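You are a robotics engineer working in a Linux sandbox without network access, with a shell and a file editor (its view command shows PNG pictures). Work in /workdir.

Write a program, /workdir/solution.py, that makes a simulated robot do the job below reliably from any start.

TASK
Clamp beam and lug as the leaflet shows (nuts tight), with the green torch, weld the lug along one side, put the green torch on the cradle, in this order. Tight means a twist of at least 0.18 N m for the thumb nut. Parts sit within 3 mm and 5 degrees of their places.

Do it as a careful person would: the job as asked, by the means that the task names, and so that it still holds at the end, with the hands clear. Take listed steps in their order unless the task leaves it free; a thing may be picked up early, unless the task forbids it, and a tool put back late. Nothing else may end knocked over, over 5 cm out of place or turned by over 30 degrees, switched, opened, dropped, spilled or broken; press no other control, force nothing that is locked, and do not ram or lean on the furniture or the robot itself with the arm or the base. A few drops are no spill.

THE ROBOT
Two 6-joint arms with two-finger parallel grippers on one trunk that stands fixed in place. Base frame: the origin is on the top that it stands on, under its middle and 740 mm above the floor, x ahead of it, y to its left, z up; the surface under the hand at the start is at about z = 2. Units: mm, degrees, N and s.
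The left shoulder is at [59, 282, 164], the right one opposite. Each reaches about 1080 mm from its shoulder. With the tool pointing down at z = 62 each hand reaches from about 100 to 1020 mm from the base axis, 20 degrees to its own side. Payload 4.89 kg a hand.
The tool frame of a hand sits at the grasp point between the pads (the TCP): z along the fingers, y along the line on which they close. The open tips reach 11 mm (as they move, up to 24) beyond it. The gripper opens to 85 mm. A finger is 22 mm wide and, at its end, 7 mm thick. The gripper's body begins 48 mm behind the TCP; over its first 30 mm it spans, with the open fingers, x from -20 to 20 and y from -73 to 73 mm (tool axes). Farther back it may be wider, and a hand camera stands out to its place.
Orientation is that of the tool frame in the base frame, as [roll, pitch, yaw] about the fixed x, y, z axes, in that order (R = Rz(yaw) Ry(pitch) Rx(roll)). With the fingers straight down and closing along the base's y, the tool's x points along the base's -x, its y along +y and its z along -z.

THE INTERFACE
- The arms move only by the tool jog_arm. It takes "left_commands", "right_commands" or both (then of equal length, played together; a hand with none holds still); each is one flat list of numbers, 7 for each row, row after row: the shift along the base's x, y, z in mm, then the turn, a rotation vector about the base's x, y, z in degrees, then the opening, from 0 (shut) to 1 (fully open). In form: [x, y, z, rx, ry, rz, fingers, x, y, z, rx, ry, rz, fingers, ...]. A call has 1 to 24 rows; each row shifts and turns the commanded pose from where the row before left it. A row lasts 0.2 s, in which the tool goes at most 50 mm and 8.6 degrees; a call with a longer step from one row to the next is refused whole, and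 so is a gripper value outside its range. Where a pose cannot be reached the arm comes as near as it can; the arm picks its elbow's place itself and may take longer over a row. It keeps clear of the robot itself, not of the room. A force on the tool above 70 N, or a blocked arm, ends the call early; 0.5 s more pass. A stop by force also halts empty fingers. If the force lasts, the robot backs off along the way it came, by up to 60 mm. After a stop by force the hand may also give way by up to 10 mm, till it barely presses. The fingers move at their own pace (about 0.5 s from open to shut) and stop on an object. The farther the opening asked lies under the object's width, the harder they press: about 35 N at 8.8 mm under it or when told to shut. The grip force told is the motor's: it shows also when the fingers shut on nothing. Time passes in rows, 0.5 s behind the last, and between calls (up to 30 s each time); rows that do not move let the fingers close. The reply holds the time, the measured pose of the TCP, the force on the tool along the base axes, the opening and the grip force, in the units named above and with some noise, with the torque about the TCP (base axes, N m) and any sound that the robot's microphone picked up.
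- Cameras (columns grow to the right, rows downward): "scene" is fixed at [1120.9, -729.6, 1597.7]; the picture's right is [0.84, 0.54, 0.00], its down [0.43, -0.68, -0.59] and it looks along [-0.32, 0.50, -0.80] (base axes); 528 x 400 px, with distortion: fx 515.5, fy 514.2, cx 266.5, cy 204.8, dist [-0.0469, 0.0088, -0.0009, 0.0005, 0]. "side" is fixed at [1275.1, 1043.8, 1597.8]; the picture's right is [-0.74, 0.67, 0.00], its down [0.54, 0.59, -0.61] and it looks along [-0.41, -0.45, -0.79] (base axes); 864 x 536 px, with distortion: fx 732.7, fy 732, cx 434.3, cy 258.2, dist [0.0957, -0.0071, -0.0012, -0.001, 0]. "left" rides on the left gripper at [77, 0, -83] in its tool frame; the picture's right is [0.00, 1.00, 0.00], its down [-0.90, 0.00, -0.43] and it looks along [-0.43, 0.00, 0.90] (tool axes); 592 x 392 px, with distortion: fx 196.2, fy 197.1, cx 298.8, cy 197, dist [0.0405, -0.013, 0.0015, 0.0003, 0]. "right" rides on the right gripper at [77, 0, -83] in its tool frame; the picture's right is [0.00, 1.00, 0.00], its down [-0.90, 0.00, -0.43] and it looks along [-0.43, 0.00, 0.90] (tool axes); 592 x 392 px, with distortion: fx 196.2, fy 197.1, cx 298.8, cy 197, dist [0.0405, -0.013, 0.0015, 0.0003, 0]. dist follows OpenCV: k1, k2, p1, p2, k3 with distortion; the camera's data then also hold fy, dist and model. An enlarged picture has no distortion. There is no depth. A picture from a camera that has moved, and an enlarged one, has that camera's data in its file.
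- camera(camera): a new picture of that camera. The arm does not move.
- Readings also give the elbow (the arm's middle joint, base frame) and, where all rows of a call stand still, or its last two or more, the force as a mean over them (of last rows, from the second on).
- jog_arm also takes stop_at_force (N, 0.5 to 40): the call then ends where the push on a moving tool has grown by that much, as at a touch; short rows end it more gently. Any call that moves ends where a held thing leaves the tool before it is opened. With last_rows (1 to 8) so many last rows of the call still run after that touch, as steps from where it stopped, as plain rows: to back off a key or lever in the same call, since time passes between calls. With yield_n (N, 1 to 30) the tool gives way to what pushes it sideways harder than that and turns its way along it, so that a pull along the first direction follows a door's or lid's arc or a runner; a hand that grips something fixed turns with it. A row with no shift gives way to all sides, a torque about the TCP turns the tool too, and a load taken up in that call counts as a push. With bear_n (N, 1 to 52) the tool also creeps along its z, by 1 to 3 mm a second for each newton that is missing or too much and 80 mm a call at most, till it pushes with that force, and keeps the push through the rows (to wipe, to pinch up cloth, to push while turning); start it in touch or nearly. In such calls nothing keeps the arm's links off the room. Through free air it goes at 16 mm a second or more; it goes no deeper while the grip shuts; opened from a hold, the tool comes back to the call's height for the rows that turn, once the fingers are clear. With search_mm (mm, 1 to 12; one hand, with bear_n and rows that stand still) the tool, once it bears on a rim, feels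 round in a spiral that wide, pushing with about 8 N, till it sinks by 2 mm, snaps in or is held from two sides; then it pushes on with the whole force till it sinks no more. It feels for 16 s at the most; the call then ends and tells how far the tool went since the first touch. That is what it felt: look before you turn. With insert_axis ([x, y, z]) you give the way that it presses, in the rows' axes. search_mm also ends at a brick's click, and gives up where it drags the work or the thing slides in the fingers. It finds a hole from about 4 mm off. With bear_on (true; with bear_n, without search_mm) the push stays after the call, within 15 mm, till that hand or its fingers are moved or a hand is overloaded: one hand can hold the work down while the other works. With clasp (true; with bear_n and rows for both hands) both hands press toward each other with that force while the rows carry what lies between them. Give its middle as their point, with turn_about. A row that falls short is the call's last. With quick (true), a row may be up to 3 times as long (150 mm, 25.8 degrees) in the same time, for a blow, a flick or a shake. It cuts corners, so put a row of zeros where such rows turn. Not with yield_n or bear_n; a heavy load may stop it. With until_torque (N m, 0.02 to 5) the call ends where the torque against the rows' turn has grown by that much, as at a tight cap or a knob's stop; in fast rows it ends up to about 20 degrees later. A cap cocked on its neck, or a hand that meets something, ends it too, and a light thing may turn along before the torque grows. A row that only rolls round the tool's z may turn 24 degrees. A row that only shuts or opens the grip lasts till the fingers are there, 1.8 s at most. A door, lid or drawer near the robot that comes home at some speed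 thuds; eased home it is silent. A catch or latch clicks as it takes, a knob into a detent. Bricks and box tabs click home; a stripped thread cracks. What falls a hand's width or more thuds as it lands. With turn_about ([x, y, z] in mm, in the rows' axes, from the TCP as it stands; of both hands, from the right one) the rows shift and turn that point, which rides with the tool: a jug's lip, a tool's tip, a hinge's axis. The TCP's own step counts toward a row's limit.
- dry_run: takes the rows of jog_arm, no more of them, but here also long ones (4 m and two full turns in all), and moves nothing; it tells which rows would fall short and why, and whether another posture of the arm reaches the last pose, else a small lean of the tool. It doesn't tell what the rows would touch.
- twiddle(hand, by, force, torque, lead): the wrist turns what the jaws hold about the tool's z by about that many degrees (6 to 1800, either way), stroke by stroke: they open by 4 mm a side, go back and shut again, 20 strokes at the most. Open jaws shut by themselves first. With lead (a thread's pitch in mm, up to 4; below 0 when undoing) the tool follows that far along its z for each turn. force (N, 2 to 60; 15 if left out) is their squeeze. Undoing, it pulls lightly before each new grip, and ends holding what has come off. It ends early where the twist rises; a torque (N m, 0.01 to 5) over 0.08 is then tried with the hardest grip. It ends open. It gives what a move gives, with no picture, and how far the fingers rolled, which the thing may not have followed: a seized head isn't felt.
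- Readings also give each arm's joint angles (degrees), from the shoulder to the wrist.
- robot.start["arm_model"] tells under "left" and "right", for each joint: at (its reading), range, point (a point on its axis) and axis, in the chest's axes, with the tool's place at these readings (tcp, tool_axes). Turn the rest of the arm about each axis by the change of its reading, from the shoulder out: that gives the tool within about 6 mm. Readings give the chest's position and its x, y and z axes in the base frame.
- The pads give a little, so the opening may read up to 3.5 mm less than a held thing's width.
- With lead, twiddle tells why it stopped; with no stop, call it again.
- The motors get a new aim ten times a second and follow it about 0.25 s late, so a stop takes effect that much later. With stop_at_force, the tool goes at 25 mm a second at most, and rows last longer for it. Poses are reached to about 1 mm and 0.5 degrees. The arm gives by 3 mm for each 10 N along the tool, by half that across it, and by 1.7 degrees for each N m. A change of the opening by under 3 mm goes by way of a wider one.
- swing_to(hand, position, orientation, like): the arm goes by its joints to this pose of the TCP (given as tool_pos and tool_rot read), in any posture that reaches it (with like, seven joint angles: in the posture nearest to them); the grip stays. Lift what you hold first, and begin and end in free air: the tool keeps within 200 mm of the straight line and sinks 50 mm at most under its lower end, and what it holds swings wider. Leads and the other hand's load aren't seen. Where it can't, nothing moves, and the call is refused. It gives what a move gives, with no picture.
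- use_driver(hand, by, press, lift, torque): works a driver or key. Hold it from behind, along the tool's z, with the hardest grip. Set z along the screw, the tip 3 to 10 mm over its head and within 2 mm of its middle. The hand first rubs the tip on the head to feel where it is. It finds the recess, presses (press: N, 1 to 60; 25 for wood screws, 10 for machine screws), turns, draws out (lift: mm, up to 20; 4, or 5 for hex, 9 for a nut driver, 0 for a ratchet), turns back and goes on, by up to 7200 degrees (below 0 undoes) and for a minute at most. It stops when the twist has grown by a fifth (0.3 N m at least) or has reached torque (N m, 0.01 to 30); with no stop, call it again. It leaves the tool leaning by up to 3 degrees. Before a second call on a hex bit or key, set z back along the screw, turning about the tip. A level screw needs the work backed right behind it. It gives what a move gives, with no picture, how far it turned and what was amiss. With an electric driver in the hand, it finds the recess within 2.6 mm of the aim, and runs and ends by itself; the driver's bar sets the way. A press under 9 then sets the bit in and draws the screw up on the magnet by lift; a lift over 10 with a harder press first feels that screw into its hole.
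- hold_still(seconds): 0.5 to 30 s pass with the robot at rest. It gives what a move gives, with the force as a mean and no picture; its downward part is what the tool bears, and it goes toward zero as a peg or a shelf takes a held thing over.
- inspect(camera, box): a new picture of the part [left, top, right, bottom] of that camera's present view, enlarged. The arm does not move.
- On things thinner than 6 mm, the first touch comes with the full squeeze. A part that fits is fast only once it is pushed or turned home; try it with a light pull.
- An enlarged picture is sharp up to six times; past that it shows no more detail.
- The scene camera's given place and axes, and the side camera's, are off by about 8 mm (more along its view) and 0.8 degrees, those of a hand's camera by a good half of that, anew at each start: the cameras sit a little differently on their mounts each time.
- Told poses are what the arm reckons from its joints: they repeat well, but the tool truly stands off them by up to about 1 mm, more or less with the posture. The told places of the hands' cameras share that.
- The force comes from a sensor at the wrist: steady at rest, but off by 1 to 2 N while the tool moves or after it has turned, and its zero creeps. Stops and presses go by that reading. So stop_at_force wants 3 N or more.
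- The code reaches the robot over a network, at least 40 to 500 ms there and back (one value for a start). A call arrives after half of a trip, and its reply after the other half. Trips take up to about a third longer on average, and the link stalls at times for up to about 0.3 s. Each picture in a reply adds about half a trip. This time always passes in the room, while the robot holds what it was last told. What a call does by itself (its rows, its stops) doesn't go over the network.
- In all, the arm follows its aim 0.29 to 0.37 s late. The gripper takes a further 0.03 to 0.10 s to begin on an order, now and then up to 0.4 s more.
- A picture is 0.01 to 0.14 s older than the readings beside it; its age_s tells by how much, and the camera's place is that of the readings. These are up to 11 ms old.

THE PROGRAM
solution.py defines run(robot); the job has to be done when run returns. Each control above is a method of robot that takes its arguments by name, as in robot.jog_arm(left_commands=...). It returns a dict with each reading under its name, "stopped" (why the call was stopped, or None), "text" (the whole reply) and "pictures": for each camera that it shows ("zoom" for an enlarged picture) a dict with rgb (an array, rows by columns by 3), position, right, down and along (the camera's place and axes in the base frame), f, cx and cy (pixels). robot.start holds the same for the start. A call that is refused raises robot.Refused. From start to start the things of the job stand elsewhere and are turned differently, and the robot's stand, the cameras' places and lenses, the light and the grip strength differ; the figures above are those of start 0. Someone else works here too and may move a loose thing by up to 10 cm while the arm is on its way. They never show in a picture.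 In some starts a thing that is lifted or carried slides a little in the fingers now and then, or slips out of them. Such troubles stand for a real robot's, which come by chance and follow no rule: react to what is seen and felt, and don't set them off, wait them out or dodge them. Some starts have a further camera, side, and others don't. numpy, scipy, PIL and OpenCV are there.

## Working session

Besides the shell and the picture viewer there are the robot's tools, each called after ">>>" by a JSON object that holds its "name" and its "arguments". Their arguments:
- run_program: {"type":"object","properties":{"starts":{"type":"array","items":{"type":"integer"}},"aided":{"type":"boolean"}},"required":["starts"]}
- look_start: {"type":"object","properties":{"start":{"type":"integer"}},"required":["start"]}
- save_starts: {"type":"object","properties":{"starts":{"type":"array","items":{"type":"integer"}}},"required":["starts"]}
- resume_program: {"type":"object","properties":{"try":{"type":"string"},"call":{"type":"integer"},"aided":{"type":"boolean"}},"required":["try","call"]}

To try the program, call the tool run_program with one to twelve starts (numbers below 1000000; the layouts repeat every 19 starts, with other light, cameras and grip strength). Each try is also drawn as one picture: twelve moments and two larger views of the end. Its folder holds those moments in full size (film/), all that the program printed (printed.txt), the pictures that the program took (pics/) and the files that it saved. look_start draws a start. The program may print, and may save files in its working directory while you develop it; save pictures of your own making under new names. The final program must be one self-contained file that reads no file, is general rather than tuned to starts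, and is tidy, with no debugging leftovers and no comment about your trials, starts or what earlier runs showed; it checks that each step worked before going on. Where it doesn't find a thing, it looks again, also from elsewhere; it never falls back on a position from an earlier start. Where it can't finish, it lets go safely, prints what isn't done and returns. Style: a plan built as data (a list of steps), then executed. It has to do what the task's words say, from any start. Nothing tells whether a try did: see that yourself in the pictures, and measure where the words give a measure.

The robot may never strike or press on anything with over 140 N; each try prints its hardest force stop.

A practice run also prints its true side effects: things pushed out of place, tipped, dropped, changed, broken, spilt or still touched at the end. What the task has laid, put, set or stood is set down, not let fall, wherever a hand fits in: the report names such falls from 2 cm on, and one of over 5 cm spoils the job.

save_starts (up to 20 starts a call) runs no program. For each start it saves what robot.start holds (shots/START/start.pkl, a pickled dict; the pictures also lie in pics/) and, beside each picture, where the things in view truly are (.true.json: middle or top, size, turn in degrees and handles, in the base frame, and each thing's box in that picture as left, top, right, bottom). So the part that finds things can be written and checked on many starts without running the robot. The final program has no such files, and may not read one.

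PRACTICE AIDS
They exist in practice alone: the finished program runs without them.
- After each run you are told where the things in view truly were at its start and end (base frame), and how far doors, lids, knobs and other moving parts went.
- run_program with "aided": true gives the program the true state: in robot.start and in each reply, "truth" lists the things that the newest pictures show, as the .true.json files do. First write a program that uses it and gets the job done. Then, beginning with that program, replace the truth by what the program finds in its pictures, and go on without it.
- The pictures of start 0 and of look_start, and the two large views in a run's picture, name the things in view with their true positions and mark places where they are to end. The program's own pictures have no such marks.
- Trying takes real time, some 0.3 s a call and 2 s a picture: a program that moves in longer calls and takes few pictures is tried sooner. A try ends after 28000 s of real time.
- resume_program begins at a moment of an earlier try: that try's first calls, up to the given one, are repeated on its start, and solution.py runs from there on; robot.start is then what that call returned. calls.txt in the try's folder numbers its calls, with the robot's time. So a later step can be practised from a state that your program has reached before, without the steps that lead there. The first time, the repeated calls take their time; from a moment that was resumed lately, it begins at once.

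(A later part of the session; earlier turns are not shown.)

>>> {"name": "run_program", "arguments": {"starts": [126,127,128,129,130,131,132,133,134,135,136,137]}}

```text
start 126: the program ran to its end; ended at 1103 s after 603 calls; force stops 0; side effects: none; picture: runs/027_start126/film.png
truly, at the start (base frame, mm): beam shoe middle [600.0, -355.0, 30.0], turned 83.0 degrees; forked strap middle [377.0, -90.0, 24.0], turned -134.0 degrees; beam shoe middle [636.0, -48.0, 30.0], turned 44.0 degrees; forked strap middle [383.0, -202.0, 24.0], turned -76.0 degrees; narrow beam middle [647.0, 173.0, 40.0], turned -80.0 degrees; lifting lug middle [390.0, 410.0, 49.0], turned 90.0 degrees; thumb nut middle [702.0, 350.0, 9.0], turned 10.0 degrees; thumb nut middle [642.0, 352.0, 9.0], turned -123.0 degrees; green torch middle [553.0, 482.0, 63.0], turned 115.0 degrees; cradle top [553.0, 482.0, 69.0], turned 115.0 degrees; weld card middle [191.0, 230.0, 84.0], turned 90.0 degrees; leaflet middle [217.0, -201.0, 133.0], turned 90.0 degrees; green torch trigger middle [551.0, 502.0, 85.0], slid to -0.0 (shut 0.0, open 5.0)
truly, at the end (base frame, mm): beam shoe middle [490.0, 256.0, 89.0], turned 89.0 degrees; forked strap middle [490.0, 71.0, 151.0], turned -91.0 degrees; beam shoe middle [490.0, 44.0, 89.0], turned -91.0 degrees; forked strap middle [490.0, 230.0, 151.0], turned 89.0 degrees; narrow beam middle [489.0, 150.0, 92.0], turned -90.0 degrees; lifting lug middle [490.0, 150.0, 173.0], turned -90.0 degrees; thumb nut middle [490.0, 270.0, 149.0], turned 107.0 degrees; thumb nut middle [489.0, 30.0, 149.0], turned -109.0 degrees; green torch middle [553.0, 482.0, 63.0], turned 115.0 degrees; cradle top [553.0, 482.0, 69.0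], turned 115.0 degrees; leaflet middle [217.0, -201.0, 133.0], turned 90.0 degrees; weld card middle [198.0, 237.0, 84.0], turned 88.0 degrees
truly, parts that move: green torch trigger slides from 0 (shut) to 5 (open) mm: -0 at the start, -0 to 5 on the way, -0 at the end; bench welder switch turns from 0 (shut) to 90 (open) degrees: 90 at the start, 90 to 90 on the way, 90 at the end

start 127: the program ran to its end; ended at 713 s after 403 calls; force stops 0; side effects: none; picture: runs/027_start127/film.png
truly, at the start (base frame, mm): beam shoe middle [731.0, -278.0, 30.0], turned 146.0 degrees; forked strap middle [686.0, -132.0, 24.0], turned -88.0 degrees; beam shoe middle [703.0, 12.0, 30.0], turned 118.0 degrees; forked strap middle [404.0, -115.0, 24.0], turned 122.0 degrees; narrow beam middle [679.0, 244.0, 40.0], turned -77.0 degrees; lifting lug middle [390.0, 460.0, 49.0], turned 90.0 degrees; thumb nut middle [627.0, 399.0, 9.0], turned -77.0 degrees; thumb nut middle [381.0, 581.0, 9.0], turned -38.0 degrees; green torch middle [553.0, 532.0, 63.0], turned 115.0 degrees; cradle top [553.0, 532.0, 69.0], turned 115.0 degrees; weld card middle [191.0, 280.0, 84.0], turned 90.0 degrees; leaflet middle [210.0, -99.0, 133.0], turned 82.0 degrees; green torch trigger middle [551.0, 552.0, 85.0], slid to -0.0 (shut 0.0, open 5.0)
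truly, at the end (base frame, mm): beam shoe middle [490.0, 94.0, 89.0], turned -90.0 degrees; forked strap middle [590.0, 142.0, 41.0], turned -42.0 degrees; beam shoe middle [490.0, 306.0, 89.0], turned 90.0 degrees; forked strap middle [490.0, 279.0, 151.0], turned 90.0 degrees; narrow beam middle [490.0, 200.0, 92.0], turned -90.0 degrees; lifting lug middle [390.0, 460.0, 49.0], turned 90.0 degrees; thumb nut middle [627.0, 399.0, 9.0], turned -77.0 degrees; thumb nut middle [381.0, 581.0, 9.0], turned -38.0 degrees; green torch middle [553.0, 532.0, 63.0], turned 115.0 degrees; cradle top [553.0, 532.0, 69.0], turned 115.0 degrees; weld card middle [208.0, 284.0, 84.0], turned 87.0 degrees; leaflet middle [210.0, -99.0, 133.0], turned 82.0 degrees
truly, parts that move: green torch trigger slides from 0 (shut) to 5 (open) mm: -0 at the start, -0 to -0 on the way, -0 at the end; bench welder switch turns from 0 (shut) to 90 (open) degrees: 90 at the start, 90 to 90 on the way, 90 at the end
put the second strap on its stud: the strap slipped out of the fingers
put the second strap on its stud: no hand can get at the strap as it lies
put the second strap on its stud: no hand can get at the strap as it lies
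Not done: put the second strap on its stud; screw the first nut tight; screw the second nut tight; set the lug into the forks; weld the lug along one side; put the torch on its cradle

start 128: the program ran to its end; ended at 978 s after 507 calls; force stops 0; side effects: none; picture: runs/027_start128/film.png
truly, at the start (base frame, mm): beam shoe middle [692.0, -17.0, 59.0], turned 107.0 degrees; forked strap middle [388.0, -17.0, 24.0], turned 113.0 degrees; beam shoe middle [673.0, -78.0, 41.0], turned 153.0 degrees; forked strap middle [528.0, -27.0, 47.0], turned -9.0 degrees; narrow beam middle [657.0, 252.0, 40.0], turned 98.0 degrees; lifting lug middle [390.0, 510.0, 49.0], turned 90.0 degrees; thumb nut middle [657.0, 105.0, 9.0], turned 157.0 degrees; thumb nut middle [617.0, 464.0, 9.0], turned -177.0 degrees; green torch middle [553.0, 582.0, 63.0], turned 115.0 degrees; cradle top [553.0, 582.0, 69.0], turned 115.0 degrees; leaflet middle [208.0, -101.0, 133.0], turned 88.0 degrees; weld card middle [191.0, 330.0, 84.0], turned 90.0 degrees
truly, at the end (base frame, mm): beam shoe middle [490.0, 144.0, 89.0], turned -91.0 degrees; forked strap middle [490.0, 329.0, 151.0], turned 90.0 degrees; beam shoe middle [490.0, 356.0, 89.0], turned 90.0 degrees; forked strap middle [490.0, 171.0, 151.0], turned -90.0 degrees; narrow beam middle [489.0, 250.0, 92.0], turned 90.0 degrees; lifting lug middle [490.0, 250.0, 173.0], turned -90.0 degrees; thumb nut middle [490.0, 130.0, 149.0], turned -178.0 degrees; thumb nut middle [490.0, 370.0, 149.0], turned -85.0 degrees; green torch middle [553.0, 582.0, 63.0], turned 115.0 degrees; cradle top [553.0, 582.0, 69.0], turned 115.0 degrees; leaflet middle [208.0, -101.0, 133.0], turned 88.0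 degrees; weld card middle [200.0, 335.0, 84.0], turned 90.0 degrees
truly, parts that move: green torch trigger slides from 0 (shut) to 5 (open) mm: -0 at the start, -0 to 5 on the way, -0 at the end; bench welder switch turns from 0 (shut) to 90 (open) degrees: 90 at the start, 90 to 90 on the way, 90 at the end

start 129: the program ran to its end; ended at 1185 s after 604 calls; force stops 0; side effects: none; picture: runs/027_start129/film.png
truly, at the start (base frame, mm): beam shoe middle [615.0, -190.0, 59.0], turned 131.0 degrees; forked strap middle [535.0, -44.0, 47.0], turned 90.0 degrees; beam shoe middle [640.0, 121.0, 30.0], turned -73.0 degrees; forked strap middle [387.0, -138.0, 17.0], turned 134.0 degrees; narrow beam middle [673.0, 266.0, 40.0], turned 102.0 degrees; lifting lug middle [390.0, 510.0, 49.0], turned 90.0 degrees; thumb nut middle [690.0, 457.0, 9.0], turned 83.0 degrees; thumb nut middle [584.0, 476.0, 9.0], turned 85.0 degrees; green torch middle [553.0, 582.0, 63.0], turned 115.0 degrees; cradle top [553.0, 582.0, 69.0], turned 115.0 degrees; leaflet middle [191.0, -100.0, 133.0], turned 91.0 degrees; green torch trigger middle [551.0, 602.0, 85.0], slid to -0.0 (shut 0.0, open 5.0); weld card middle [191.0, 330.0, 84.0], turned 90.0 degrees
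truly, at the end (base frame, mm): beam shoe middle [490.0, 144.0, 89.0], turned -90.0 degrees; forked strap middle [490.0, 329.0, 151.0], turned 90.0 degrees; beam shoe middle [490.0, 356.0, 89.0], turned 90.0 degrees; forked strap middle [489.0, 171.0, 151.0], turned -90.0 degrees; narrow beam middle [489.0, 250.0, 92.0], turned 90.0 degrees; lifting lug middle [490.0, 250.0, 173.0], turned -90.0 degrees; thumb nut middle [490.0, 130.0, 149.0], turned 86.0 degrees; thumb nut middle [490.0, 370.0, 149.0], turned 163.0 degrees; green torch middle [553.0, 582.0, 63.0], turned 115.0 degrees; cradle top [553.0, 582.0, 69.0], turned 115.0 degrees; weld card middle [200.0, 333.0, 84.0], turned 90.0 degrees; leaflet middle [191.0, -100.0, 133.0], turned 91.0 degrees
truly, parts that move: green torch trigger slides from 0 (shut) to 5 (open) mm: -0 at the start, -0 to 5 on the way, -0 at the end; bench welder switch turns from 0 (shut) to 90 (open) degrees: 90 at the start, 90 to 90 on the way, 90 at the end

start 130: the program ran to its end; ended at 1260 s after 638 calls; force stops 0; side effects: none; picture: runs/027_start130/film.png
truly, at the start (base frame, mm): beam shoe middle [678.0, -107.0, 59.0], turned 170.0 degrees; forked strap middle [370.0, -31.0, 24.0], turned 42.0 degrees; beam shoe middle [641.0, -176.0, 44.0], turned 66.0 degrees; forked strap middle [353.0, 181.0, 24.0], turned -116.0 degrees; narrow beam middle [684.0, 160.0, 40.0], turned 103.0 degrees; lifting lug middle [390.0, 510.0, 49.0], turned 90.0 degrees; thumb nut middle [653.0, 463.0, 9.0], turned 138.0 degrees; thumb nut middle [638.0, 381.0, 9.0], turned 12.0 degrees; green torch middle [553.0, 582.0, 63.0], turned 115.0 degrees; cradle top [553.0, 582.0, 69.0], turned 115.0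 degrees; leaflet middle [190.0, -93.0, 133.0], turned 90.0 degrees; green torch trigger middle [551.0, 602.0, 85.0], slid to -0.0 (shut 0.0, open 5.0)
truly, at the end (base frame, mm): beam shoe middle [490.0, 356.0, 89.0], turned 90.0 degrees; forked strap middle [490.0, 171.0, 151.0], turned -90.0 degrees; beam shoe middle [490.0, 144.0, 89.0], turned -91.0 degrees; forked strap middle [490.0, 329.0, 151.0], turned 90.0 degrees; narrow beam middle [489.0, 250.0, 92.0], turned 90.0 degrees; lifting lug middle [490.0, 249.0, 173.0], turned -90.0 degrees; thumb nut middle [490.0, 130.0, 149.0], turned 152.0 degrees; thumb nut middle [490.0, 370.0, 149.0], turned 25.0 degrees; green torch middle [554.0, 582.0, 63.0], turned 115.0 degrees; cradle top [553.0, 582.0, 69.0], turned 115.0 degrees; weld card middle [199.0, 334.0, 84.0], turned 90.0 degrees; leaflet middle [190.0, -93.0, 133.0], turned 90.0 degrees
truly, parts that move: green torch trigger slides from 0 (shut) to 5 (open) mm: -0 at the start, -0 to 5 on the way, -0 at the end; bench welder switch turns from 0 (shut) to 90 (open) degrees: 90 at the start, 90 to 90 on the way, 90 at the end
put the second strap on its stud: the strap slipped out of the fingers

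start 131: the program ran to its end; ended at 1410 s after 822 calls; force stops 0; side effects: none; picture: runs/027_start131/film.png
truly, at the start (base frame, mm): beam shoe middle [723.0, -21.0, 30.0], turned 178.0 degrees; forked strap middle [693.0, -148.0, 24.0], turned -104.0 degrees; beam shoe middle [610.0, -84.0, 61.0], turned 90.0 degrees; forked strap middle [389.0, -153.0, 24.0], turned 69.0 degrees; narrow beam middle [684.0, 197.0, 40.0], turned 110.0 degrees; lifting lug middle [390.0, 460.0, 49.0], turned 90.0 degrees; thumb nut middle [659.0, 354.0, 9.0], turned 34.0 degrees; thumb nut middle [462.0, 500.0, 9.0], turned 179.0 degrees; green torch middle [553.0, 532.0, 63.0], turned 115.0 degrees; cradle top [553.0, 532.0, 69.0], turned 115.0 degrees; green torch trigger middle [551.0, 552.0, 85.0], slid to -0.0 (shut 0.0, open 5.0); leaflet middle [189.0, -130.0, 133.0], turned 96.0 degrees
truly, at the end (base frame, mm): beam shoe middle [490.0, 306.0, 89.0], turned 89.0 degrees; forked strap middle [490.0, 279.0, 151.0], turned 90.0 degrees; beam shoe middle [490.0, 94.0, 89.0], turned -90.0 degrees; forked strap middle [490.0, 121.0, 151.0], turned -90.0 degrees; narrow beam middle [489.0, 200.0, 92.0], turned 90.0 degrees; lifting lug middle [490.0, 200.0, 173.0], turned -90.0 degrees; thumb nut middle [490.0, 80.0, 149.0], turned 48.0 degrees; thumb nut middle [490.0, 320.0, 149.0], turned 17.0 degrees; green torch middle [552.0, 533.0, 63.0], turned 115.0 degrees; cradle top [553.0, 532.0, 69.0], turned 115.0 degrees; leaflet middle [189.0, -130.0, 133.0], turned 96.0 degrees; weld card middle [198.0, 276.0, 84.0], turned 90.0 degrees
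truly, parts that move: green torch trigger slides from 0 (shut) to 5 (open) mm: -0 at the start, -0 to 5 on the way, -0 at the end; bench welder switch turns from 0 (shut) to 90 (open) degrees: 90 at the start, 90 to 90 on the way, 90 at the end
stand the second shoe in its ringed holes: the shoe is not where it was
stand the second shoe in its ringed holes: the shoe slipped out of the fingers
screw the first nut tight: the nut slipped out of the fingers

start 132: the program ran to its end; ended at 1040 s after 546 calls; force stops 0; side effects: none; picture: runs/027_start132/film.png
truly, at the start (base frame, mm): beam shoe middle [696.0, -166.0, 59.0], turned -146.0 degrees; forked strap middle [535.0, -44.0, 47.0], turned 90.0 degrees; beam shoe middle [691.0, -93.0, 55.0], turned -97.0 degrees; forked strap middle [368.0, -36.0, 24.0], turned -39.0 degrees; narrow beam middle [645.0, 125.0, 40.0], turned 83.0 degrees; lifting lug middle [390.0, 510.0, 49.0], turned 90.0 degrees; thumb nut middle [596.0, 508.0, 9.0], turned -114.0 degrees; thumb nut middle [660.0, 417.0, 9.0], turned 177.0 degrees; green torch middle [553.0, 582.0, 63.0], turned 115.0 degrees; cradle top [553.0, 582.0, 69.0], turned 115.0 degrees; leaflet middle [173.0, -60.0, 133.0], turned 90.0 degrees; green torch trigger middle [551.0, 602.0, 85.0], slid to -0.0 (shut 0.0, open 5.0)
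truly, at the end (base frame, mm): beam shoe middle [490.0, 144.0, 89.0], turned -91.0 degrees; forked strap middle [490.0, 329.0, 151.0], turned 90.0 degrees; beam shoe middle [490.0, 356.0, 89.0], turned 89.0 degrees; forked strap middle [490.0, 171.0, 151.0], turned -90.0 degrees; narrow beam middle [490.0, 250.0, 92.0], turned 90.0 degrees; lifting lug middle [490.0, 250.0, 173.0], turned -90.0 degrees; thumb nut middle [490.0, 370.0, 149.0], turned -146.0 degrees; thumb nut middle [489.0, 130.0, 149.0], turned -157.0 degrees; green torch middle [554.0, 582.0, 63.0], turned 115.0 degrees; cradle top [553.0, 582.0, 69.0], turned 115.0 degrees; weld card middle [200.0, 333.0, 84.0], turned 90.0 degrees; leaflet middle [173.0, -60.0, 133.0], turned 90.0 degrees
truly, parts that move: green torch trigger slides from 0 (shut) to 5 (open) mm: -0 at the start, -0 to 5 on the way, -0 at the end; bench welder switch turns from 0 (shut) to 90 (open) degrees: 90 at the start, 90 to 90 on the way, 90 at the end
screw the second nut tight: the nut slipped out of the fingers

start 133: the program ran to its end; ended at 1116 s after 606 calls; force stops 0; side effects: none; picture: runs/027_start133/film.png
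truly, at the start (base frame, mm): beam shoe middle [377.0, 31.0, 30.0], turned -69.0 degrees; forked strap middle [589.0, -181.0, 30.0], turned 104.0 degrees; beam shoe middle [649.0, 154.0, 30.0], turned -83.0 degrees; forked strap middle [667.0, -41.0, 30.0], turned 172.0 degrees; narrow beam middle [673.0, 254.0, 40.0], turned 107.0 degrees; lifting lug middle [390.0, 510.0, 49.0], turned 90.0 degrees; thumb nut middle [655.0, 498.0, 9.0], turned -53.0 degrees; thumb nut middle [572.0, 469.0, 9.0], turned 76.0 degrees; green torch middle [553.0, 582.0, 63.0], turned 115.0 degrees; cradle top [553.0, 582.0, 69.0], turned 115.0 degrees; leaflet middle [214.0, -113.0, 133.0], turned 87.0 degrees; green torch trigger middle [551.0, 602.0, 85.0], slid to -0.0 (shut 0.0, open 5.0); weld card middle [191.0, 330.0, 84.0], turned 90.0 degrees
truly, at the end (base frame, mm): beam shoe middle [490.0, 356.0, 89.0], turned 90.0 degrees; forked strap middle [490.0, 171.0, 151.0], turned -90.0 degrees; beam shoe middle [490.0, 144.0, 89.0], turned -90.0 degrees; forked strap middle [490.0, 329.0, 151.0], turned 90.0 degrees; narrow beam middle [489.0, 250.0, 92.0], turned 90.0 degrees; lifting lug middle [490.0, 250.0, 173.0], turned -90.0 degrees; thumb nut middle [490.0, 130.0, 149.0], turned -43.0 degrees; thumb nut middle [490.0, 370.0, 149.0], turned 32.0 degrees; green torch middle [553.0, 583.0, 63.0], turned 115.0 degrees; cradle top [553.0, 582.0, 69.0], turned 115.0 degrees; leaflet middle [214.0, -113.0, 133.0], turned 87.0 degrees; weld card middle [200.0, 334.0, 84.0], turned 90.0 degrees
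truly, parts that move: green torch trigger slides from 0 (shut) to 5 (open) mm: -0 at the start, -0 to 5 on the way, -0 at the end

start 134: the program ran to its end; ended at 1013 s after 534 calls; force stops 0; side effects: none; picture: runs/027_start134/film.png
truly, at the start (base frame, mm): beam shoe middle [596.0, -191.0, 59.0], turned 103.0 degrees; forked strap middle [474.0, -102.0, 47.0], turned -83.0 degrees; beam shoe middle [675.0, -179.0, 54.0], turned -176.0 degrees; forked strap middle [376.0, 45.0, 24.0], turned -29.0 degrees; narrow beam middle [644.0, 142.0, 40.0], turned 108.0 degrees; lifting lug middle [390.0, 510.0, 49.0], turned 90.0 degrees; thumb nut middle [683.0, 303.0, 9.0], turned -129.0 degrees; thumb nut middle [707.0, 404.0, 9.0], turned 6.0 degrees; green torch middle [553.0, 582.0, 63.0], turned 115.0 degrees; cradle top [553.0, 582.0, 69.0], turned 115.0 degrees; weld card middle [191.0, 330.0, 84.0], turned 90.0 degrees; leaflet middle [173.0, -66.0, 133.0], turned 85.0 degrees
truly, at the end (base frame, mm): beam shoe middle [490.0, 356.0, 89.0], turned 90.0 degrees; forked strap middle [490.0, 329.0, 151.0], turned 90.0 degrees; beam shoe middle [490.0, 144.0, 89.0], turned -91.0 degrees; forked strap middle [490.0, 171.0, 151.0], turned -91.0 degrees; narrow beam middle [489.0, 250.0, 92.0], turned 90.0 degrees; lifting lug middle [490.0, 250.0, 173.0], turned -90.0 degrees; thumb nut middle [489.0, 130.0, 149.0], turned -104.0 degrees; thumb nut middle [490.0, 370.0, 149.0], turned 110.0 degrees; green torch middle [553.0, 583.0, 63.0], turned 115.0 degrees; cradle top [553.0, 582.0, 69.0], turned 115.0 degrees; weld card middle [199.0, 336.0, 84.0], turned 90.0 degrees; leaflet middle [173.0, -66.0, 133.0], turned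 85.0 degrees
truly, parts that move: green torch trigger slides from 0 (shut) to 5 (open) mm: -0 at the start, -0 to 5 on the way, -0 at the end; bench welder switch turns from 0 (shut) to 90 (open) degrees: 90 at the start, 90 to 90 on the way, 90 at the end
screw the second nut tight: the fingers missed the nut

start 135: the program ran to its end; ended at 1152 s after 637 calls; force stops 0; side effects: none; picture: runs/027_start135/film.png
truly, at the start (base frame, mm): beam shoe middle [619.0, -331.0, 30.0], turned -148.0 degrees; forked strap middle [365.0, 12.0, 24.0], turned -88.0 degrees; beam shoe middle [409.0, -149.0, 59.0], turned 39.0 degrees; forked strap middle [652.0, -63.0, 24.0], turned -12.0 degrees; narrow beam middle [632.0, 192.0, 40.0], turned 90.0 degrees; lifting lug middle [390.0, 410.0, 49.0], turned 90.0 degrees; thumb nut middle [711.0, 336.0, 9.0], turned 136.0 degrees; thumb nut middle [650.0, 351.0, 9.0], turned -50.0 degrees; green torch middle [553.0, 482.0, 63.0], turned 115.0 degrees; cradle top [553.0, 482.0, 69.0], turned 115.0 degrees; weld card middle [191.0, 230.0, 84.0], turned 90.0 degrees; leaflet middle [187.0, -142.0, 133.0], turned 90.0 degrees; green torch trigger middle [551.0, 502.0, 85.0], slid to -0.0 (shut 0.0, open 5.0)
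truly, at the end (base frame, mm): beam shoe middle [490.0, 256.0, 89.0], turned 90.0 degrees; forked strap middle [490.0, 229.0, 151.0], turned 90.0 degrees; beam shoe middle [490.0, 44.0, 89.0], turned -91.0 degrees; forked strap middle [490.0, 71.0, 151.0], turned -90.0 degrees; narrow beam middle [490.0, 150.0, 92.0], turned 90.0 degrees; lifting lug middle [490.0, 150.0, 173.0], turned -90.0 degrees; thumb nut middle [490.0, 270.0, 149.0], turned -96.0 degrees; thumb nut middle [490.0, 30.0, 149.0], turned -32.0 degrees; green torch middle [553.0, 483.0, 63.0], turned 115.0 degrees; cradle top [553.0, 482.0, 69.0], turned 115.0 degrees; leaflet middle [187.0, -142.0, 133.0], turned 90.0 degrees; weld card middle [200.0, 236.0, 84.0], turned 89.0 degrees
truly, parts that move: green torch trigger slides from 0 (shut) to 5 (open) mm: -0 at the start, -0 to 5 on the way, -0 at the end; bench welder switch turns from 0 (shut) to 90 (open) degrees: 90 at the start, 90 to 90 on the way, 90 at the end

start 136: the program ran to its end; ended at 980 s after 582 calls; force stops 0; side effects: none; picture: runs/027_start136/film.png
truly, at the start (base frame, mm): beam shoe middle [610.0, -119.0, 61.0], turned 90.0 degrees; forked strap middle [395.0, -105.0, 24.0], turned -113.0 degrees; beam shoe middle [614.0, 105.0, 33.0], turned -160.0 degrees; forked strap middle [539.0, -123.0, 47.0], turned -92.0 degrees; narrow beam middle [669.0, 273.0, 40.0], turned -107.0 degrees; lifting lug middle [390.0, 510.0, 49.0], turned 90.0 degrees; thumb nut middle [695.0, 109.0, 9.0], turned 125.0 degrees; thumb nut middle [554.0, 479.0, 9.0], turned 109.0 degrees; green torch middle [553.0, 582.0, 63.0], turned 115.0 degrees; cradle top [553.0, 582.0, 69.0], turned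 115.0 degrees; leaflet middle [197.0, -92.0, 133.0], turned 101.0 degrees; green torch trigger middle [551.0, 602.0, 85.0], slid to -0.0 (shut 0.0, open 5.0)
truly, at the end (base frame, mm): beam shoe middle [490.0, 144.0, 89.0], turned -90.0 degrees; forked strap middle [490.0, 171.0, 151.0], turned -90.0 degrees; beam shoe middle [490.0, 356.0, 89.0], turned 90.0 degrees; forked strap middle [490.0, 330.0, 151.0], turned 90.0 degrees; narrow beam middle [490.0, 250.0, 92.0], turned 90.0 degrees; lifting lug middle [490.0, 250.0, 173.0], turned -90.0 degrees; thumb nut middle [490.0, 130.0, 149.0], turned 177.0 degrees; thumb nut middle [490.0, 370.0, 149.0], turned -145.0 degrees; green torch middle [553.0, 583.0, 63.0], turned 115.0 degrees; cradle top [553.0, 582.0, 69.0], turned 115.0 degrees; weld card middle [200.0, 333.0, 84.0], turned 90.0 degrees; leaflet middle [197.0, -92.0, 133.0], turned 101.0 degrees
truly, parts that move: green torch trigger slides from 0 (shut) to 5 (open) mm: -0 at the start, -0 to 5 on the way, -0 at the end; bench welder switch turns from 0 (shut) to 90 (open) degrees: 90 at the start, 90 to 90 on the way, 90 at the end
set the lug into the forks: the lug slipped out of the fingers

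start 137: the program ran to its end; ended at 908 s after 517 calls; force stops 0; side effects: none; picture: runs/027_start137/film.png
truly, at the start (base frame, mm): beam shoe middle [659.0, -260.0, 61.0], turned 174.0 degrees; forked strap middle [374.0, -47.0, 24.0], turned -72.0 degrees; beam shoe middle [671.0, -70.0, 60.0], turned -74.0 degrees; forked strap middle [396.0, -198.0, 24.0], turned -148.0 degrees; narrow beam middle [686.0, 89.0, 40.0], turned 97.0 degrees; lifting lug middle [390.0, 410.0, 49.0], turned 90.0 degrees; thumb nut middle [693.0, 439.0, 9.0], turned 23.0 degrees; thumb nut middle [648.0, 283.0, 9.0], turned -74.0 degrees; green torch middle [553.0, 482.0, 63.0], turned 115.0 degrees; cradle top [553.0, 482.0, 69.0], turned 115.0 degrees; weld card middle [191.0, 230.0, 84.0], turned 90.0 degrees; leaflet middle [184.0, -143.0, 133.0], turned 91.0 degrees; green torch trigger middle [551.0, 502.0, 85.0], slid to -0.0 (shut 0.0, open 5.0)
truly, at the end (base frame, mm): beam shoe middle [490.0, 256.0, 89.0], turned 90.0 degrees; forked strap middle [490.0, 229.0, 151.0], turned 90.0 degrees; beam shoe middle [490.0, 44.0, 89.0], turned -90.0 degrees; forked strap middle [490.0, 70.0, 151.0], turned -90.0 degrees; narrow beam middle [490.0, 150.0, 92.0], turned 90.0 degrees; lifting lug middle [490.0, 149.0, 173.0], turned -90.0 degrees; thumb nut middle [490.0, 30.0, 149.0], turned 18.0 degrees; thumb nut middle [490.0, 270.0, 149.0], turned 43.0 degrees; green torch middle [553.0, 482.0, 63.0], turned 115.0 degrees; cradle top [553.0, 482.0, 69.0], turned 115.0 degrees; leaflet middle [184.0, -143.0, 133.0], turned 91.0 degrees; weld card middle [199.0, 236.0, 84.0], turned 89.0 degrees
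truly, parts that move: green torch trigger slides from 0 (shut) to 5 (open) mm: -0 at the start, -0 to 5 on the way, -0 at the end; bench welder switch turns from 0 (shut) to 90 (open) degrees: 90 at the start, 90 to 90 on the way, 90 at the end
```

```bash
cd /workdir; ls; ls runs | tail -30; ls runs/027_start127; ls runs/027_start127/pics | tail -30; cat runs/027_start127/printed.txt | tail -30
```

```text
dev
pics
runs
shots
solution.py
src
start0
021_start96
021_start98
022_start91
023_start91
024_start91
025_start91
026_start114
026_start115
026_start116
026_start117
026_start118
026_start119
026_start120
026_start121
026_start122
026_start123
026_start124
026_start125
027_start126
027_start127
027_start128
027_start129
027_start130
027_start131
027_start132
027_start133
027_start134
027_start135
027_start136
027_start137
calls.txt
film
film.png
pics
printed.txt
solution.py
432_zoom.json
432_zoom.png
433_zoom.json
433_zoom.png
434_zoom.json
434_zoom.png
435_zoom.json
435_zoom.png
437_zoom.json
437_zoom.png
438_zoom.json
438_zoom.png
439_zoom.json
439_zoom.png
440_zoom.json
440_zoom.png
441_zoom.json
441_zoom.png
442_zoom.json
442_zoom.png
443_zoom.json
443_zoom.png
444_zoom.json
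444_zoom.png
445_zoom.json
445_zoom.png
447_zoom.json
447_zoom.png
448_zoom.json
448_zoom.png
put the second strap on its stud: the strap slipped out of the fingers
put the second strap on its stud: no hand can get at the strap as it lies
put the second strap on its stud: no hand can get at the strap as it lies
Not done: put the second strap on its stud; screw the first nut tight; screw the second nut tight; set the lug into the forks; weld the lug along one side; put the torch on its cradle
```

View /workdir/runs/027_start127/film.png

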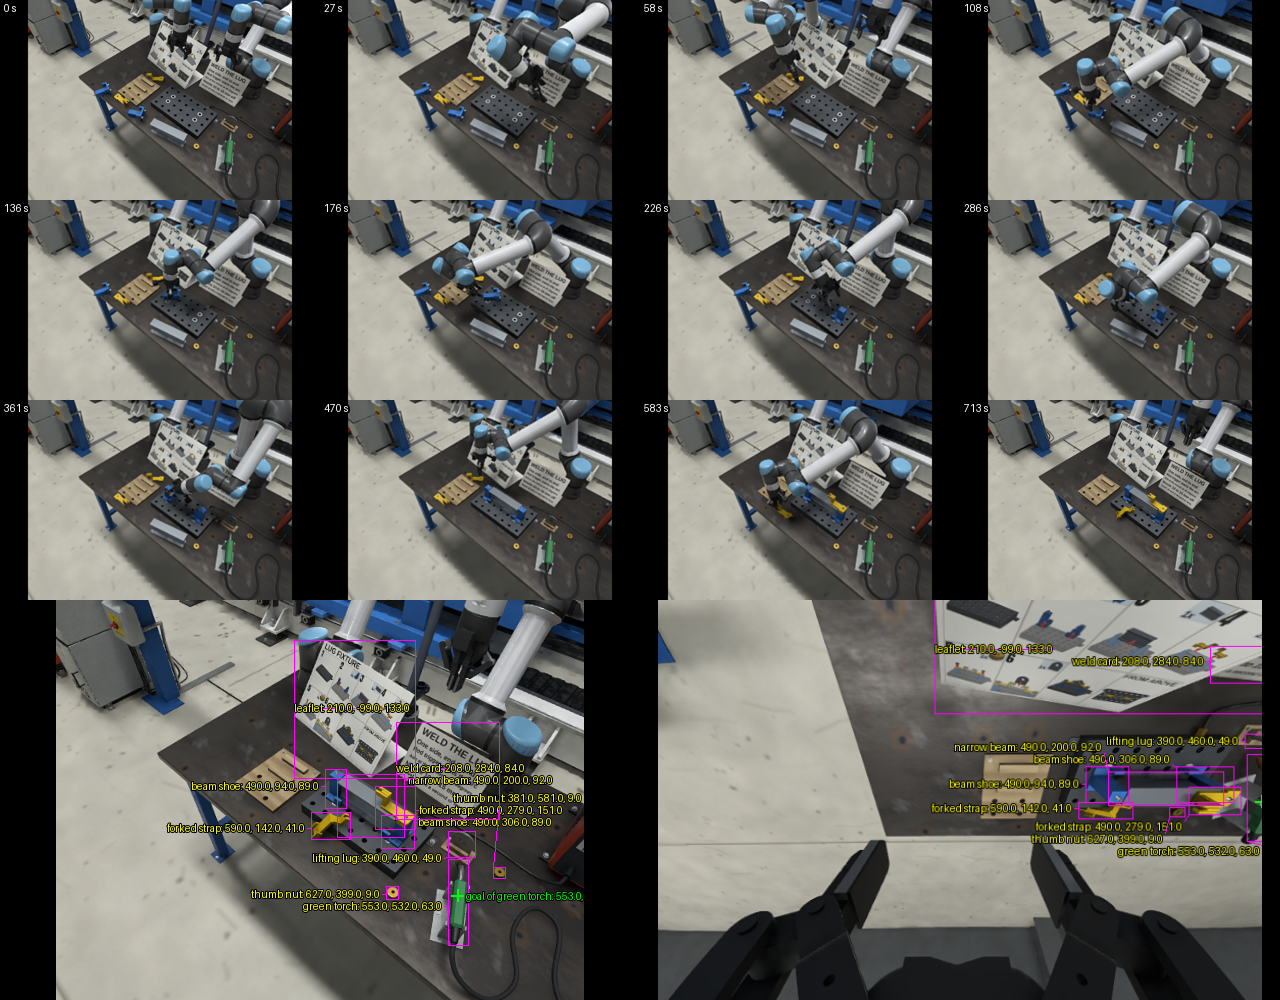

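```bash
cd /workdir; cat /tmp/s5.py; echo; cat dev/load.py; tail -60 runs/027_start127/calls.txt | cut -c1-200
```

```text
exec(open('/workdir/dev/load.py').read())
import re,os
ims=[]
for run in sorted(sum([glob.glob(f'/workdir/runs/{p}*') for p in sys.argv[1:]],[])):
    run=os.path.basename(run)
    ks=[int(x) for x in re.findall(r'SEAM(\d+)',open(f'/workdir/runs/{run}/log.txt').read())]
    if len(ks)<2: continue
    txt=''
    for k in (ks[0],ks[-1]):
        rig,views=bench(run,k); seam=seam_frame(rig); v=views[0]
        patch = grid((-1.5, -2.5), (1.5, 2.5), 0.25) @ [X + Z, Y] + 2.2 * (Z - X); r=[]
        for place in np.arange(-30,31,5):
            tone = cv2.remap(v.tone, np.float32(v.project(apply(seam,patch+place*Y))[0]), None, cv2.INTER_LINEAR).mean(2)
            r.append(np.std(tone - ndimage.gaussian_filter1d(tone, 4, axis=1)) - v.grain)
        txt+=' %.1f..%.1f'%(min(r),max(r[1:-1]))
    fit([v],{},[t for t in rig.things if t in rig.fitted],rig.things,(2.5,2,1.5,1,0.7),CLOSE_VIEW_PLAY)
    e=unit(apply(inverse(seam),v.pose[:3,3])*[1,0,1]); dn=np.array([-e[2],0,e[0]])
    pts=apply(seam,grid((-10,-41),(10,41),0.16)@[dn,-Y])
    im=cv2.remap(v.rgb[...,::-1].copy(),np.float32(v.project(pts)[0]),None,cv2.INTER_CUBIC)
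    im=np.uint8(np.clip(im*(170/np.percentile(im,85)),0,255)); cv2.putText(im,run+txt,(100,14),0,0.5,(255,0,255),1)
    im[len(im)//2,::5]=(0,0,255); ims.append(im)
while len(ims)%3: ims.append(ims[0]*0)
cv2.imwrite('/workdir/dev/t.png',np.vstack([np.hstack(ims[i:i+3]) for i in range(0,len(ims),3)]))

import pickle,time,glob,json,sys
for _f in sorted(glob.glob('/workdir/src/*.py')): exec(compile(open(_f).read(),_f,'exec'))
exec(open('/workdir/dev/draw.py').read())
def heading(frame): return np.degrees(np.arctan2(frame[1, 0], frame[0, 0]))
def wrap(angle): return (angle + 180) % 360 - 180
class Fake:
    def __init__(s,start): s.start=start
def start_of(s): return pickle.load(open(f'/workdir/shots/{s}/start.pkl','rb'))
def truth_of(s):
    seen={}
    for f in glob.glob(f'/workdir/shots/{s%19}/pics/*.true.json'):
        for t in json.load(open(f))['things']: seen[(t['name'],tuple(t.get('centre',t.get('top'))))]=t
    return [t for k,t in sorted(seen.items())]
def survey_of(run):
    d=pickle.load(open(f'{run}/survey.pkl','rb'))
    rig=Rig(Fake(d['start']))
    for a in rig.arms.values(): a.joints=REST_JOINTS.copy(); a.pose=a.posture(REST_JOINTS)[0][0]
    return rig,[View(e['camera'],e['picture'],e['balls']).mounted(np.eye(4)) for e in d['log']]
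def versus(t,s,key):
    T=min([x for x in truth_of(s) if key in x['name']],key=lambda x:np.linalg.norm(np.array(x['centre'])-t.middle))
    return f"{(t.middle-T['centre']).round(1)} yaw {wrap(heading(t.pose)+180-T['yaw']):.0f} tilt {angle_between(t.pose[:3,2],Z):.0f}/{T['tilt']}"
def add_lead(rig):
    if rig.things and not any(t.name=='earth lead' for t in rig.things): rig.things.append(Thing('earth lead',FEET_AND_EARTH_LEAD,pose(rig.one('plate').pose[:3,3])@turn_by(90)))
def world(run):
    rig,views=survey_of(run)
    rig.mounts,T=pickle.load(open(run+'/world.pkl','rb'))
    rig.things=[Thing(n,PLATE if n=='plate' else SEARCHES[n][0],p) for n,p in T]; add_lead(rig)
    for v in views: v.mounted(rig.mounts[v.camera])
    return rig,views
def tell(m):
    a,b=m.take.place.pose@m.grasp.pose,m.leave.place.pose@m.grasp.pose
    return f"{m.thing.name} {m.thing.middle[:2].round()} {m.arm.side[0]} w{m.grasp.width:.0f} {'' if m.leave.place.is_seat else 'STOP'} to {m.thing.at(m.leave.place.pose).middle.round()} dn{-m.leave.place.pose[2,:3].round(1)} cost {m.cost:.1f} ({m.take.cost:.1f} {m.leave.cost:.1f}) lean {angle_between(a[:3,2],-Z):.0f} {angle_between(b[:3,2],-Z):.0f}"
def why(rig,arm,thing,place,g,spare=5):
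    tool=place@g.pose
    joints = arm.joints_for([tool, blend(tool, tool @ APPROACH, 0.3), tool @ APPROACH, shifted(tool, (KINDS[thing.name].lead_in+40) * Z)])
    head=f'{arm.side[0]} w{g.width:.0f} lean {angle_between(tool[:3,2],-Z):.0f} q{joints[0].round()}'
    if not arm.allows(joints).all(): return head+' joints'
    b=arm.balls(joints,g.width+2*spare)[:,5:]
    out=[]
    for t in rig.all_but(thing)+[None]:
        r=room_around(b,[t] if t else [])
        k=np.unravel_index(r.argmin(),r.shape)
        out.append((round(float(r.min())-0.1*(t is None),1),t.name if t else 'bench',int(k[0]),int(k[1]+5-35)))
    return f"{head} {sorted(out)[:2]} {rig.room(arm, joints, g.width+2*spare, None, rig.all_but(thing), REST_JOINTS).min(1)[:2].round()}"
def restore(run,s):
    rig=Rig(Fake(pickle.load(open(f'/workdir/runs/{run}/first.pkl','rb'))))
    rig.mounts,rig.homes=s['mounts'],s['homes']
    rig.things=[Thing(n,{'plate': PLATE, 'earth lead': FEET_AND_EARTH_LEAD}.get(n) or SEARCHES[n][0],p) for n,p in s['things']]; add_lead(rig)
    rig.fitted=[rig.things[k] for k in s['fitted']]; rig.unsettled={rig.things[k]:v for k,v in s.get('unsettled',{}).items()}
    for side,a in rig.arms.items():
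        h,a.grip,a.held_width,a.held_from,a.asked_opening,a.way_out,a.pose,a.opening=s['arms'][side]
        a.held=None if h is None else rig.things[h]; a.joints=a.joints_for(a.pose)[0]; a.aim=a.pose
    return rig
def unpack(rig,packed):
    return [View(e['camera'],dict(e['picture'],rgb=cv2.imdecode(e['jpg'],1)),e['balls']).mounted(rig.mounts[e['camera']]) for e in packed]
def moment(run,k):
    d=pickle.load(open(f'/workdir/runs/{run}/m{k:03d}.pkl','rb'))
    rig=restore(run,d['state']); return rig,unpack(rig,d['views']),rig.things[d['index']],d
def bench(run,k,key='state'):
    d=pickle.load(open(f'/workdir/runs/{run}/b{k:03d}.pkl','rb'))
    rig=restore(run,d[key]); return rig,unpack(rig,d['views'])
def state(run,k): return restore(run,pickle.load(open(f'/workdir/runs/{run}/state{k}.pkl','rb')))
def crop(v,things,others,centre,radius,H=300,label=''):
    p,dep=v.project(centre); r=radius*v.focal/dep; sc=H/2/r
    M=np.array([[sc,0,H*0.755-sc*p[0]],[0,sc,H/2-sc*p[1]]])
    im=cv2.warpAffine(v.rgb[...,::-1].copy(),M,(int(H*1.51),H),flags=cv2.INTER_CUBIC)
    for t in things:
        i=v.visible_edges(t,[*things,*others])
        if not len(i): continue
        px,_=v.project(apply(t.pose,t.solid.points[i])); _,_,m,c,ps=v.match_edges(t,i,0.8)
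        for q,ok in zip(px@M[:,:2].T+M[:,2],(np.abs(m)<np.maximum(0.8,1.1*ps))&(c>0.25)):
            cv2.circle(im,tuple((q*16).round().astype(int)),16,((0,255,0) if t is things[0] else (255,255,0)) if ok else (0,0,255),-1,cv2.LINE_AA,4)
    cv2.putText(im,label+' '+v.camera,(4,14),0,0.5,(255,0,255),1)
    return im
344 576.9 s inspect
345 579.0 s jog_arm
346 580.5 s hold_still
347 582.9 s jog_arm
348 585.0 s jog_arm
349 587.8 s jog_arm
350 592.0 s jog_arm
351 592.4 s inspect
352 593.1 s inspect
353 593.7 s inspect
354 594.4 s inspect
355 595.1 s inspect
356 595.9 s inspect
357 596.8 s inspect
358 597.5 s inspect
359 598.1 s inspect
360 598.8 s inspect
361 601.4 s jog_arm
362 605.4 s jog_arm
363 606.9 s hold_still
364 607.3 s inspect
365 608.0 s inspect
366 608.7 s inspect
367 609.5 s inspect
368 611.6 s jog_arm
369 613.0 s hold_still
370 618.1 s jog_arm
371 620.1 s jog_arm
372 623.3 s jog_arm
373 624.8 s hold_still
374 625.2 s inspect
375 625.9 s inspect
376 626.6 s inspect
377 627.4 s inspect
378 631.7 s jog_arm
379 633.0 s jog_arm
380 634.4 s jog_arm
381 638.0 s jog_arm
382 638.5 s inspect
383 639.1 s inspect
384 639.8 s inspect
385 640.4 s inspect
386 641.1 s inspect
387 641.8 s inspect
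388 642.7 s inspect
389 643.4 s inspect
390 644.1 s inspect
391 644.8 s inspect
392 675.4 s inspect
393 676.1 s inspect
394 676.8 s inspect
395 677.5 s inspect
396 678.2 s inspect
397 679.0 s inspect
398 709.6 s inspect
399 710.3 s inspect
400 710.9 s inspect
401 711.6 s inspect
402 712.3 s inspect
403 713.0 s inspect
```

```bash
cd /workdir; tail -80 runs/027_start126/calls.txt | cut -c1-160; ls runs/027_start126/pics | tail -40
```

```text
524 976.5 s inspect
525 979.9 s jog_arm
526 981.0 s hold_still
527 981.2 s inspect
528 981.5 s inspect
529 981.8 s inspect
530 982.2 s inspect
531 984.7 s jog_arm
532 989.3 s jog_arm
533 990.7 s jog_arm
534 991.8 s hold_still
535 992.0 s inspect
536 992.4 s inspect
537 992.7 s inspect
538 993.0 s inspect
539 998.7 s hold_still
540 1003.3 s jog_arm
541 1008.7 s jog_arm
542 1013.7 s jog_arm
543 1018.7 s jog_arm
544 1019.9 s jog_arm
545 1022.1 s jog_arm
546 1023.2 s hold_still
547 1023.5 s inspect
548 1023.8 s inspect
549 1024.1 s inspect
550 1024.5 s inspect
551 1030.9 s jog_arm
552 1032.9 s jog_arm
553 1035.0 s jog_arm
554 1036.1 s hold_still
555 1036.3 s inspect
556 1036.7 s inspect
557 1037.0 s inspect
558 1037.3 s inspect
559 1039.2 s inspect
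560 1044.5 s jog_arm
561 1045.6 s hold_still
562 1045.8 s inspect
563 1046.2 s inspect
564 1046.5 s inspect
565 1049.3 s jog_arm
566 1050.4 s hold_still
567 1050.6 s inspect
568 1050.9 s inspect
569 1051.2 s inspect
570 1053.8 s jog_arm
571 1054.9 s hold_still
572 1059.7 s jog_arm
573 1061.1 s jog_arm
574 1063.7 s jog_arm
575 1064.9 s hold_still
576 1065.1 s inspect
577 1065.4 s inspect
578 1065.7 s inspect
579 1066.1 s inspect
580 1071.1 s jog_arm
581 1071.2 s inspect
582 1071.5 s inspect
583 1071.8 s inspect
584 1072.1 s inspect
585 1072.4 s inspect
586 1072.8 s inspect
587 1075.0 s jog_arm
588 1077.7 s jog_arm
589 1078.8 s hold_still
590 1082.6 s jog_arm
591 1086.5 s jog_arm
592 1087.6 s hold_still
593 1089.6 s jog_arm
594 1090.8 s hold_still
595 1095.4 s jog_arm
596 1098.8 s jog_arm
597 1101.4 s jog_arm
598 1101.6 s inspect
599 1101.9 s inspect
600 1102.2 s inspect
601 1102.4 s inspect
602 1102.7 s inspect
603 1103.1 s inspect
612_zoom.json
612_zoom.png
615_zoom.json
615_zoom.png
616_zoom.json
616_zoom.png
617_zoom.json
617_zoom.png
625_zoom.json
625_zoom.png
626_zoom.json
626_zoom.png
627_zoom.json
627_zoom.png
628_zoom.json
628_zoom.png
630_zoom.json
630_zoom.png
631_zoom.json
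631_zoom.png
632_zoom.json
632_zoom.png
633_zoom.json
633_zoom.png
634_zoom.json
634_zoom.png
635_zoom.json
635_zoom.png
647_zoom.json
647_zoom.png
648_zoom.json
648_zoom.png
649_zoom.json
649_zoom.png
650_zoom.json
650_zoom.png
651_zoom.json
651_zoom.png
652_zoom.json
652_zoom.png
```

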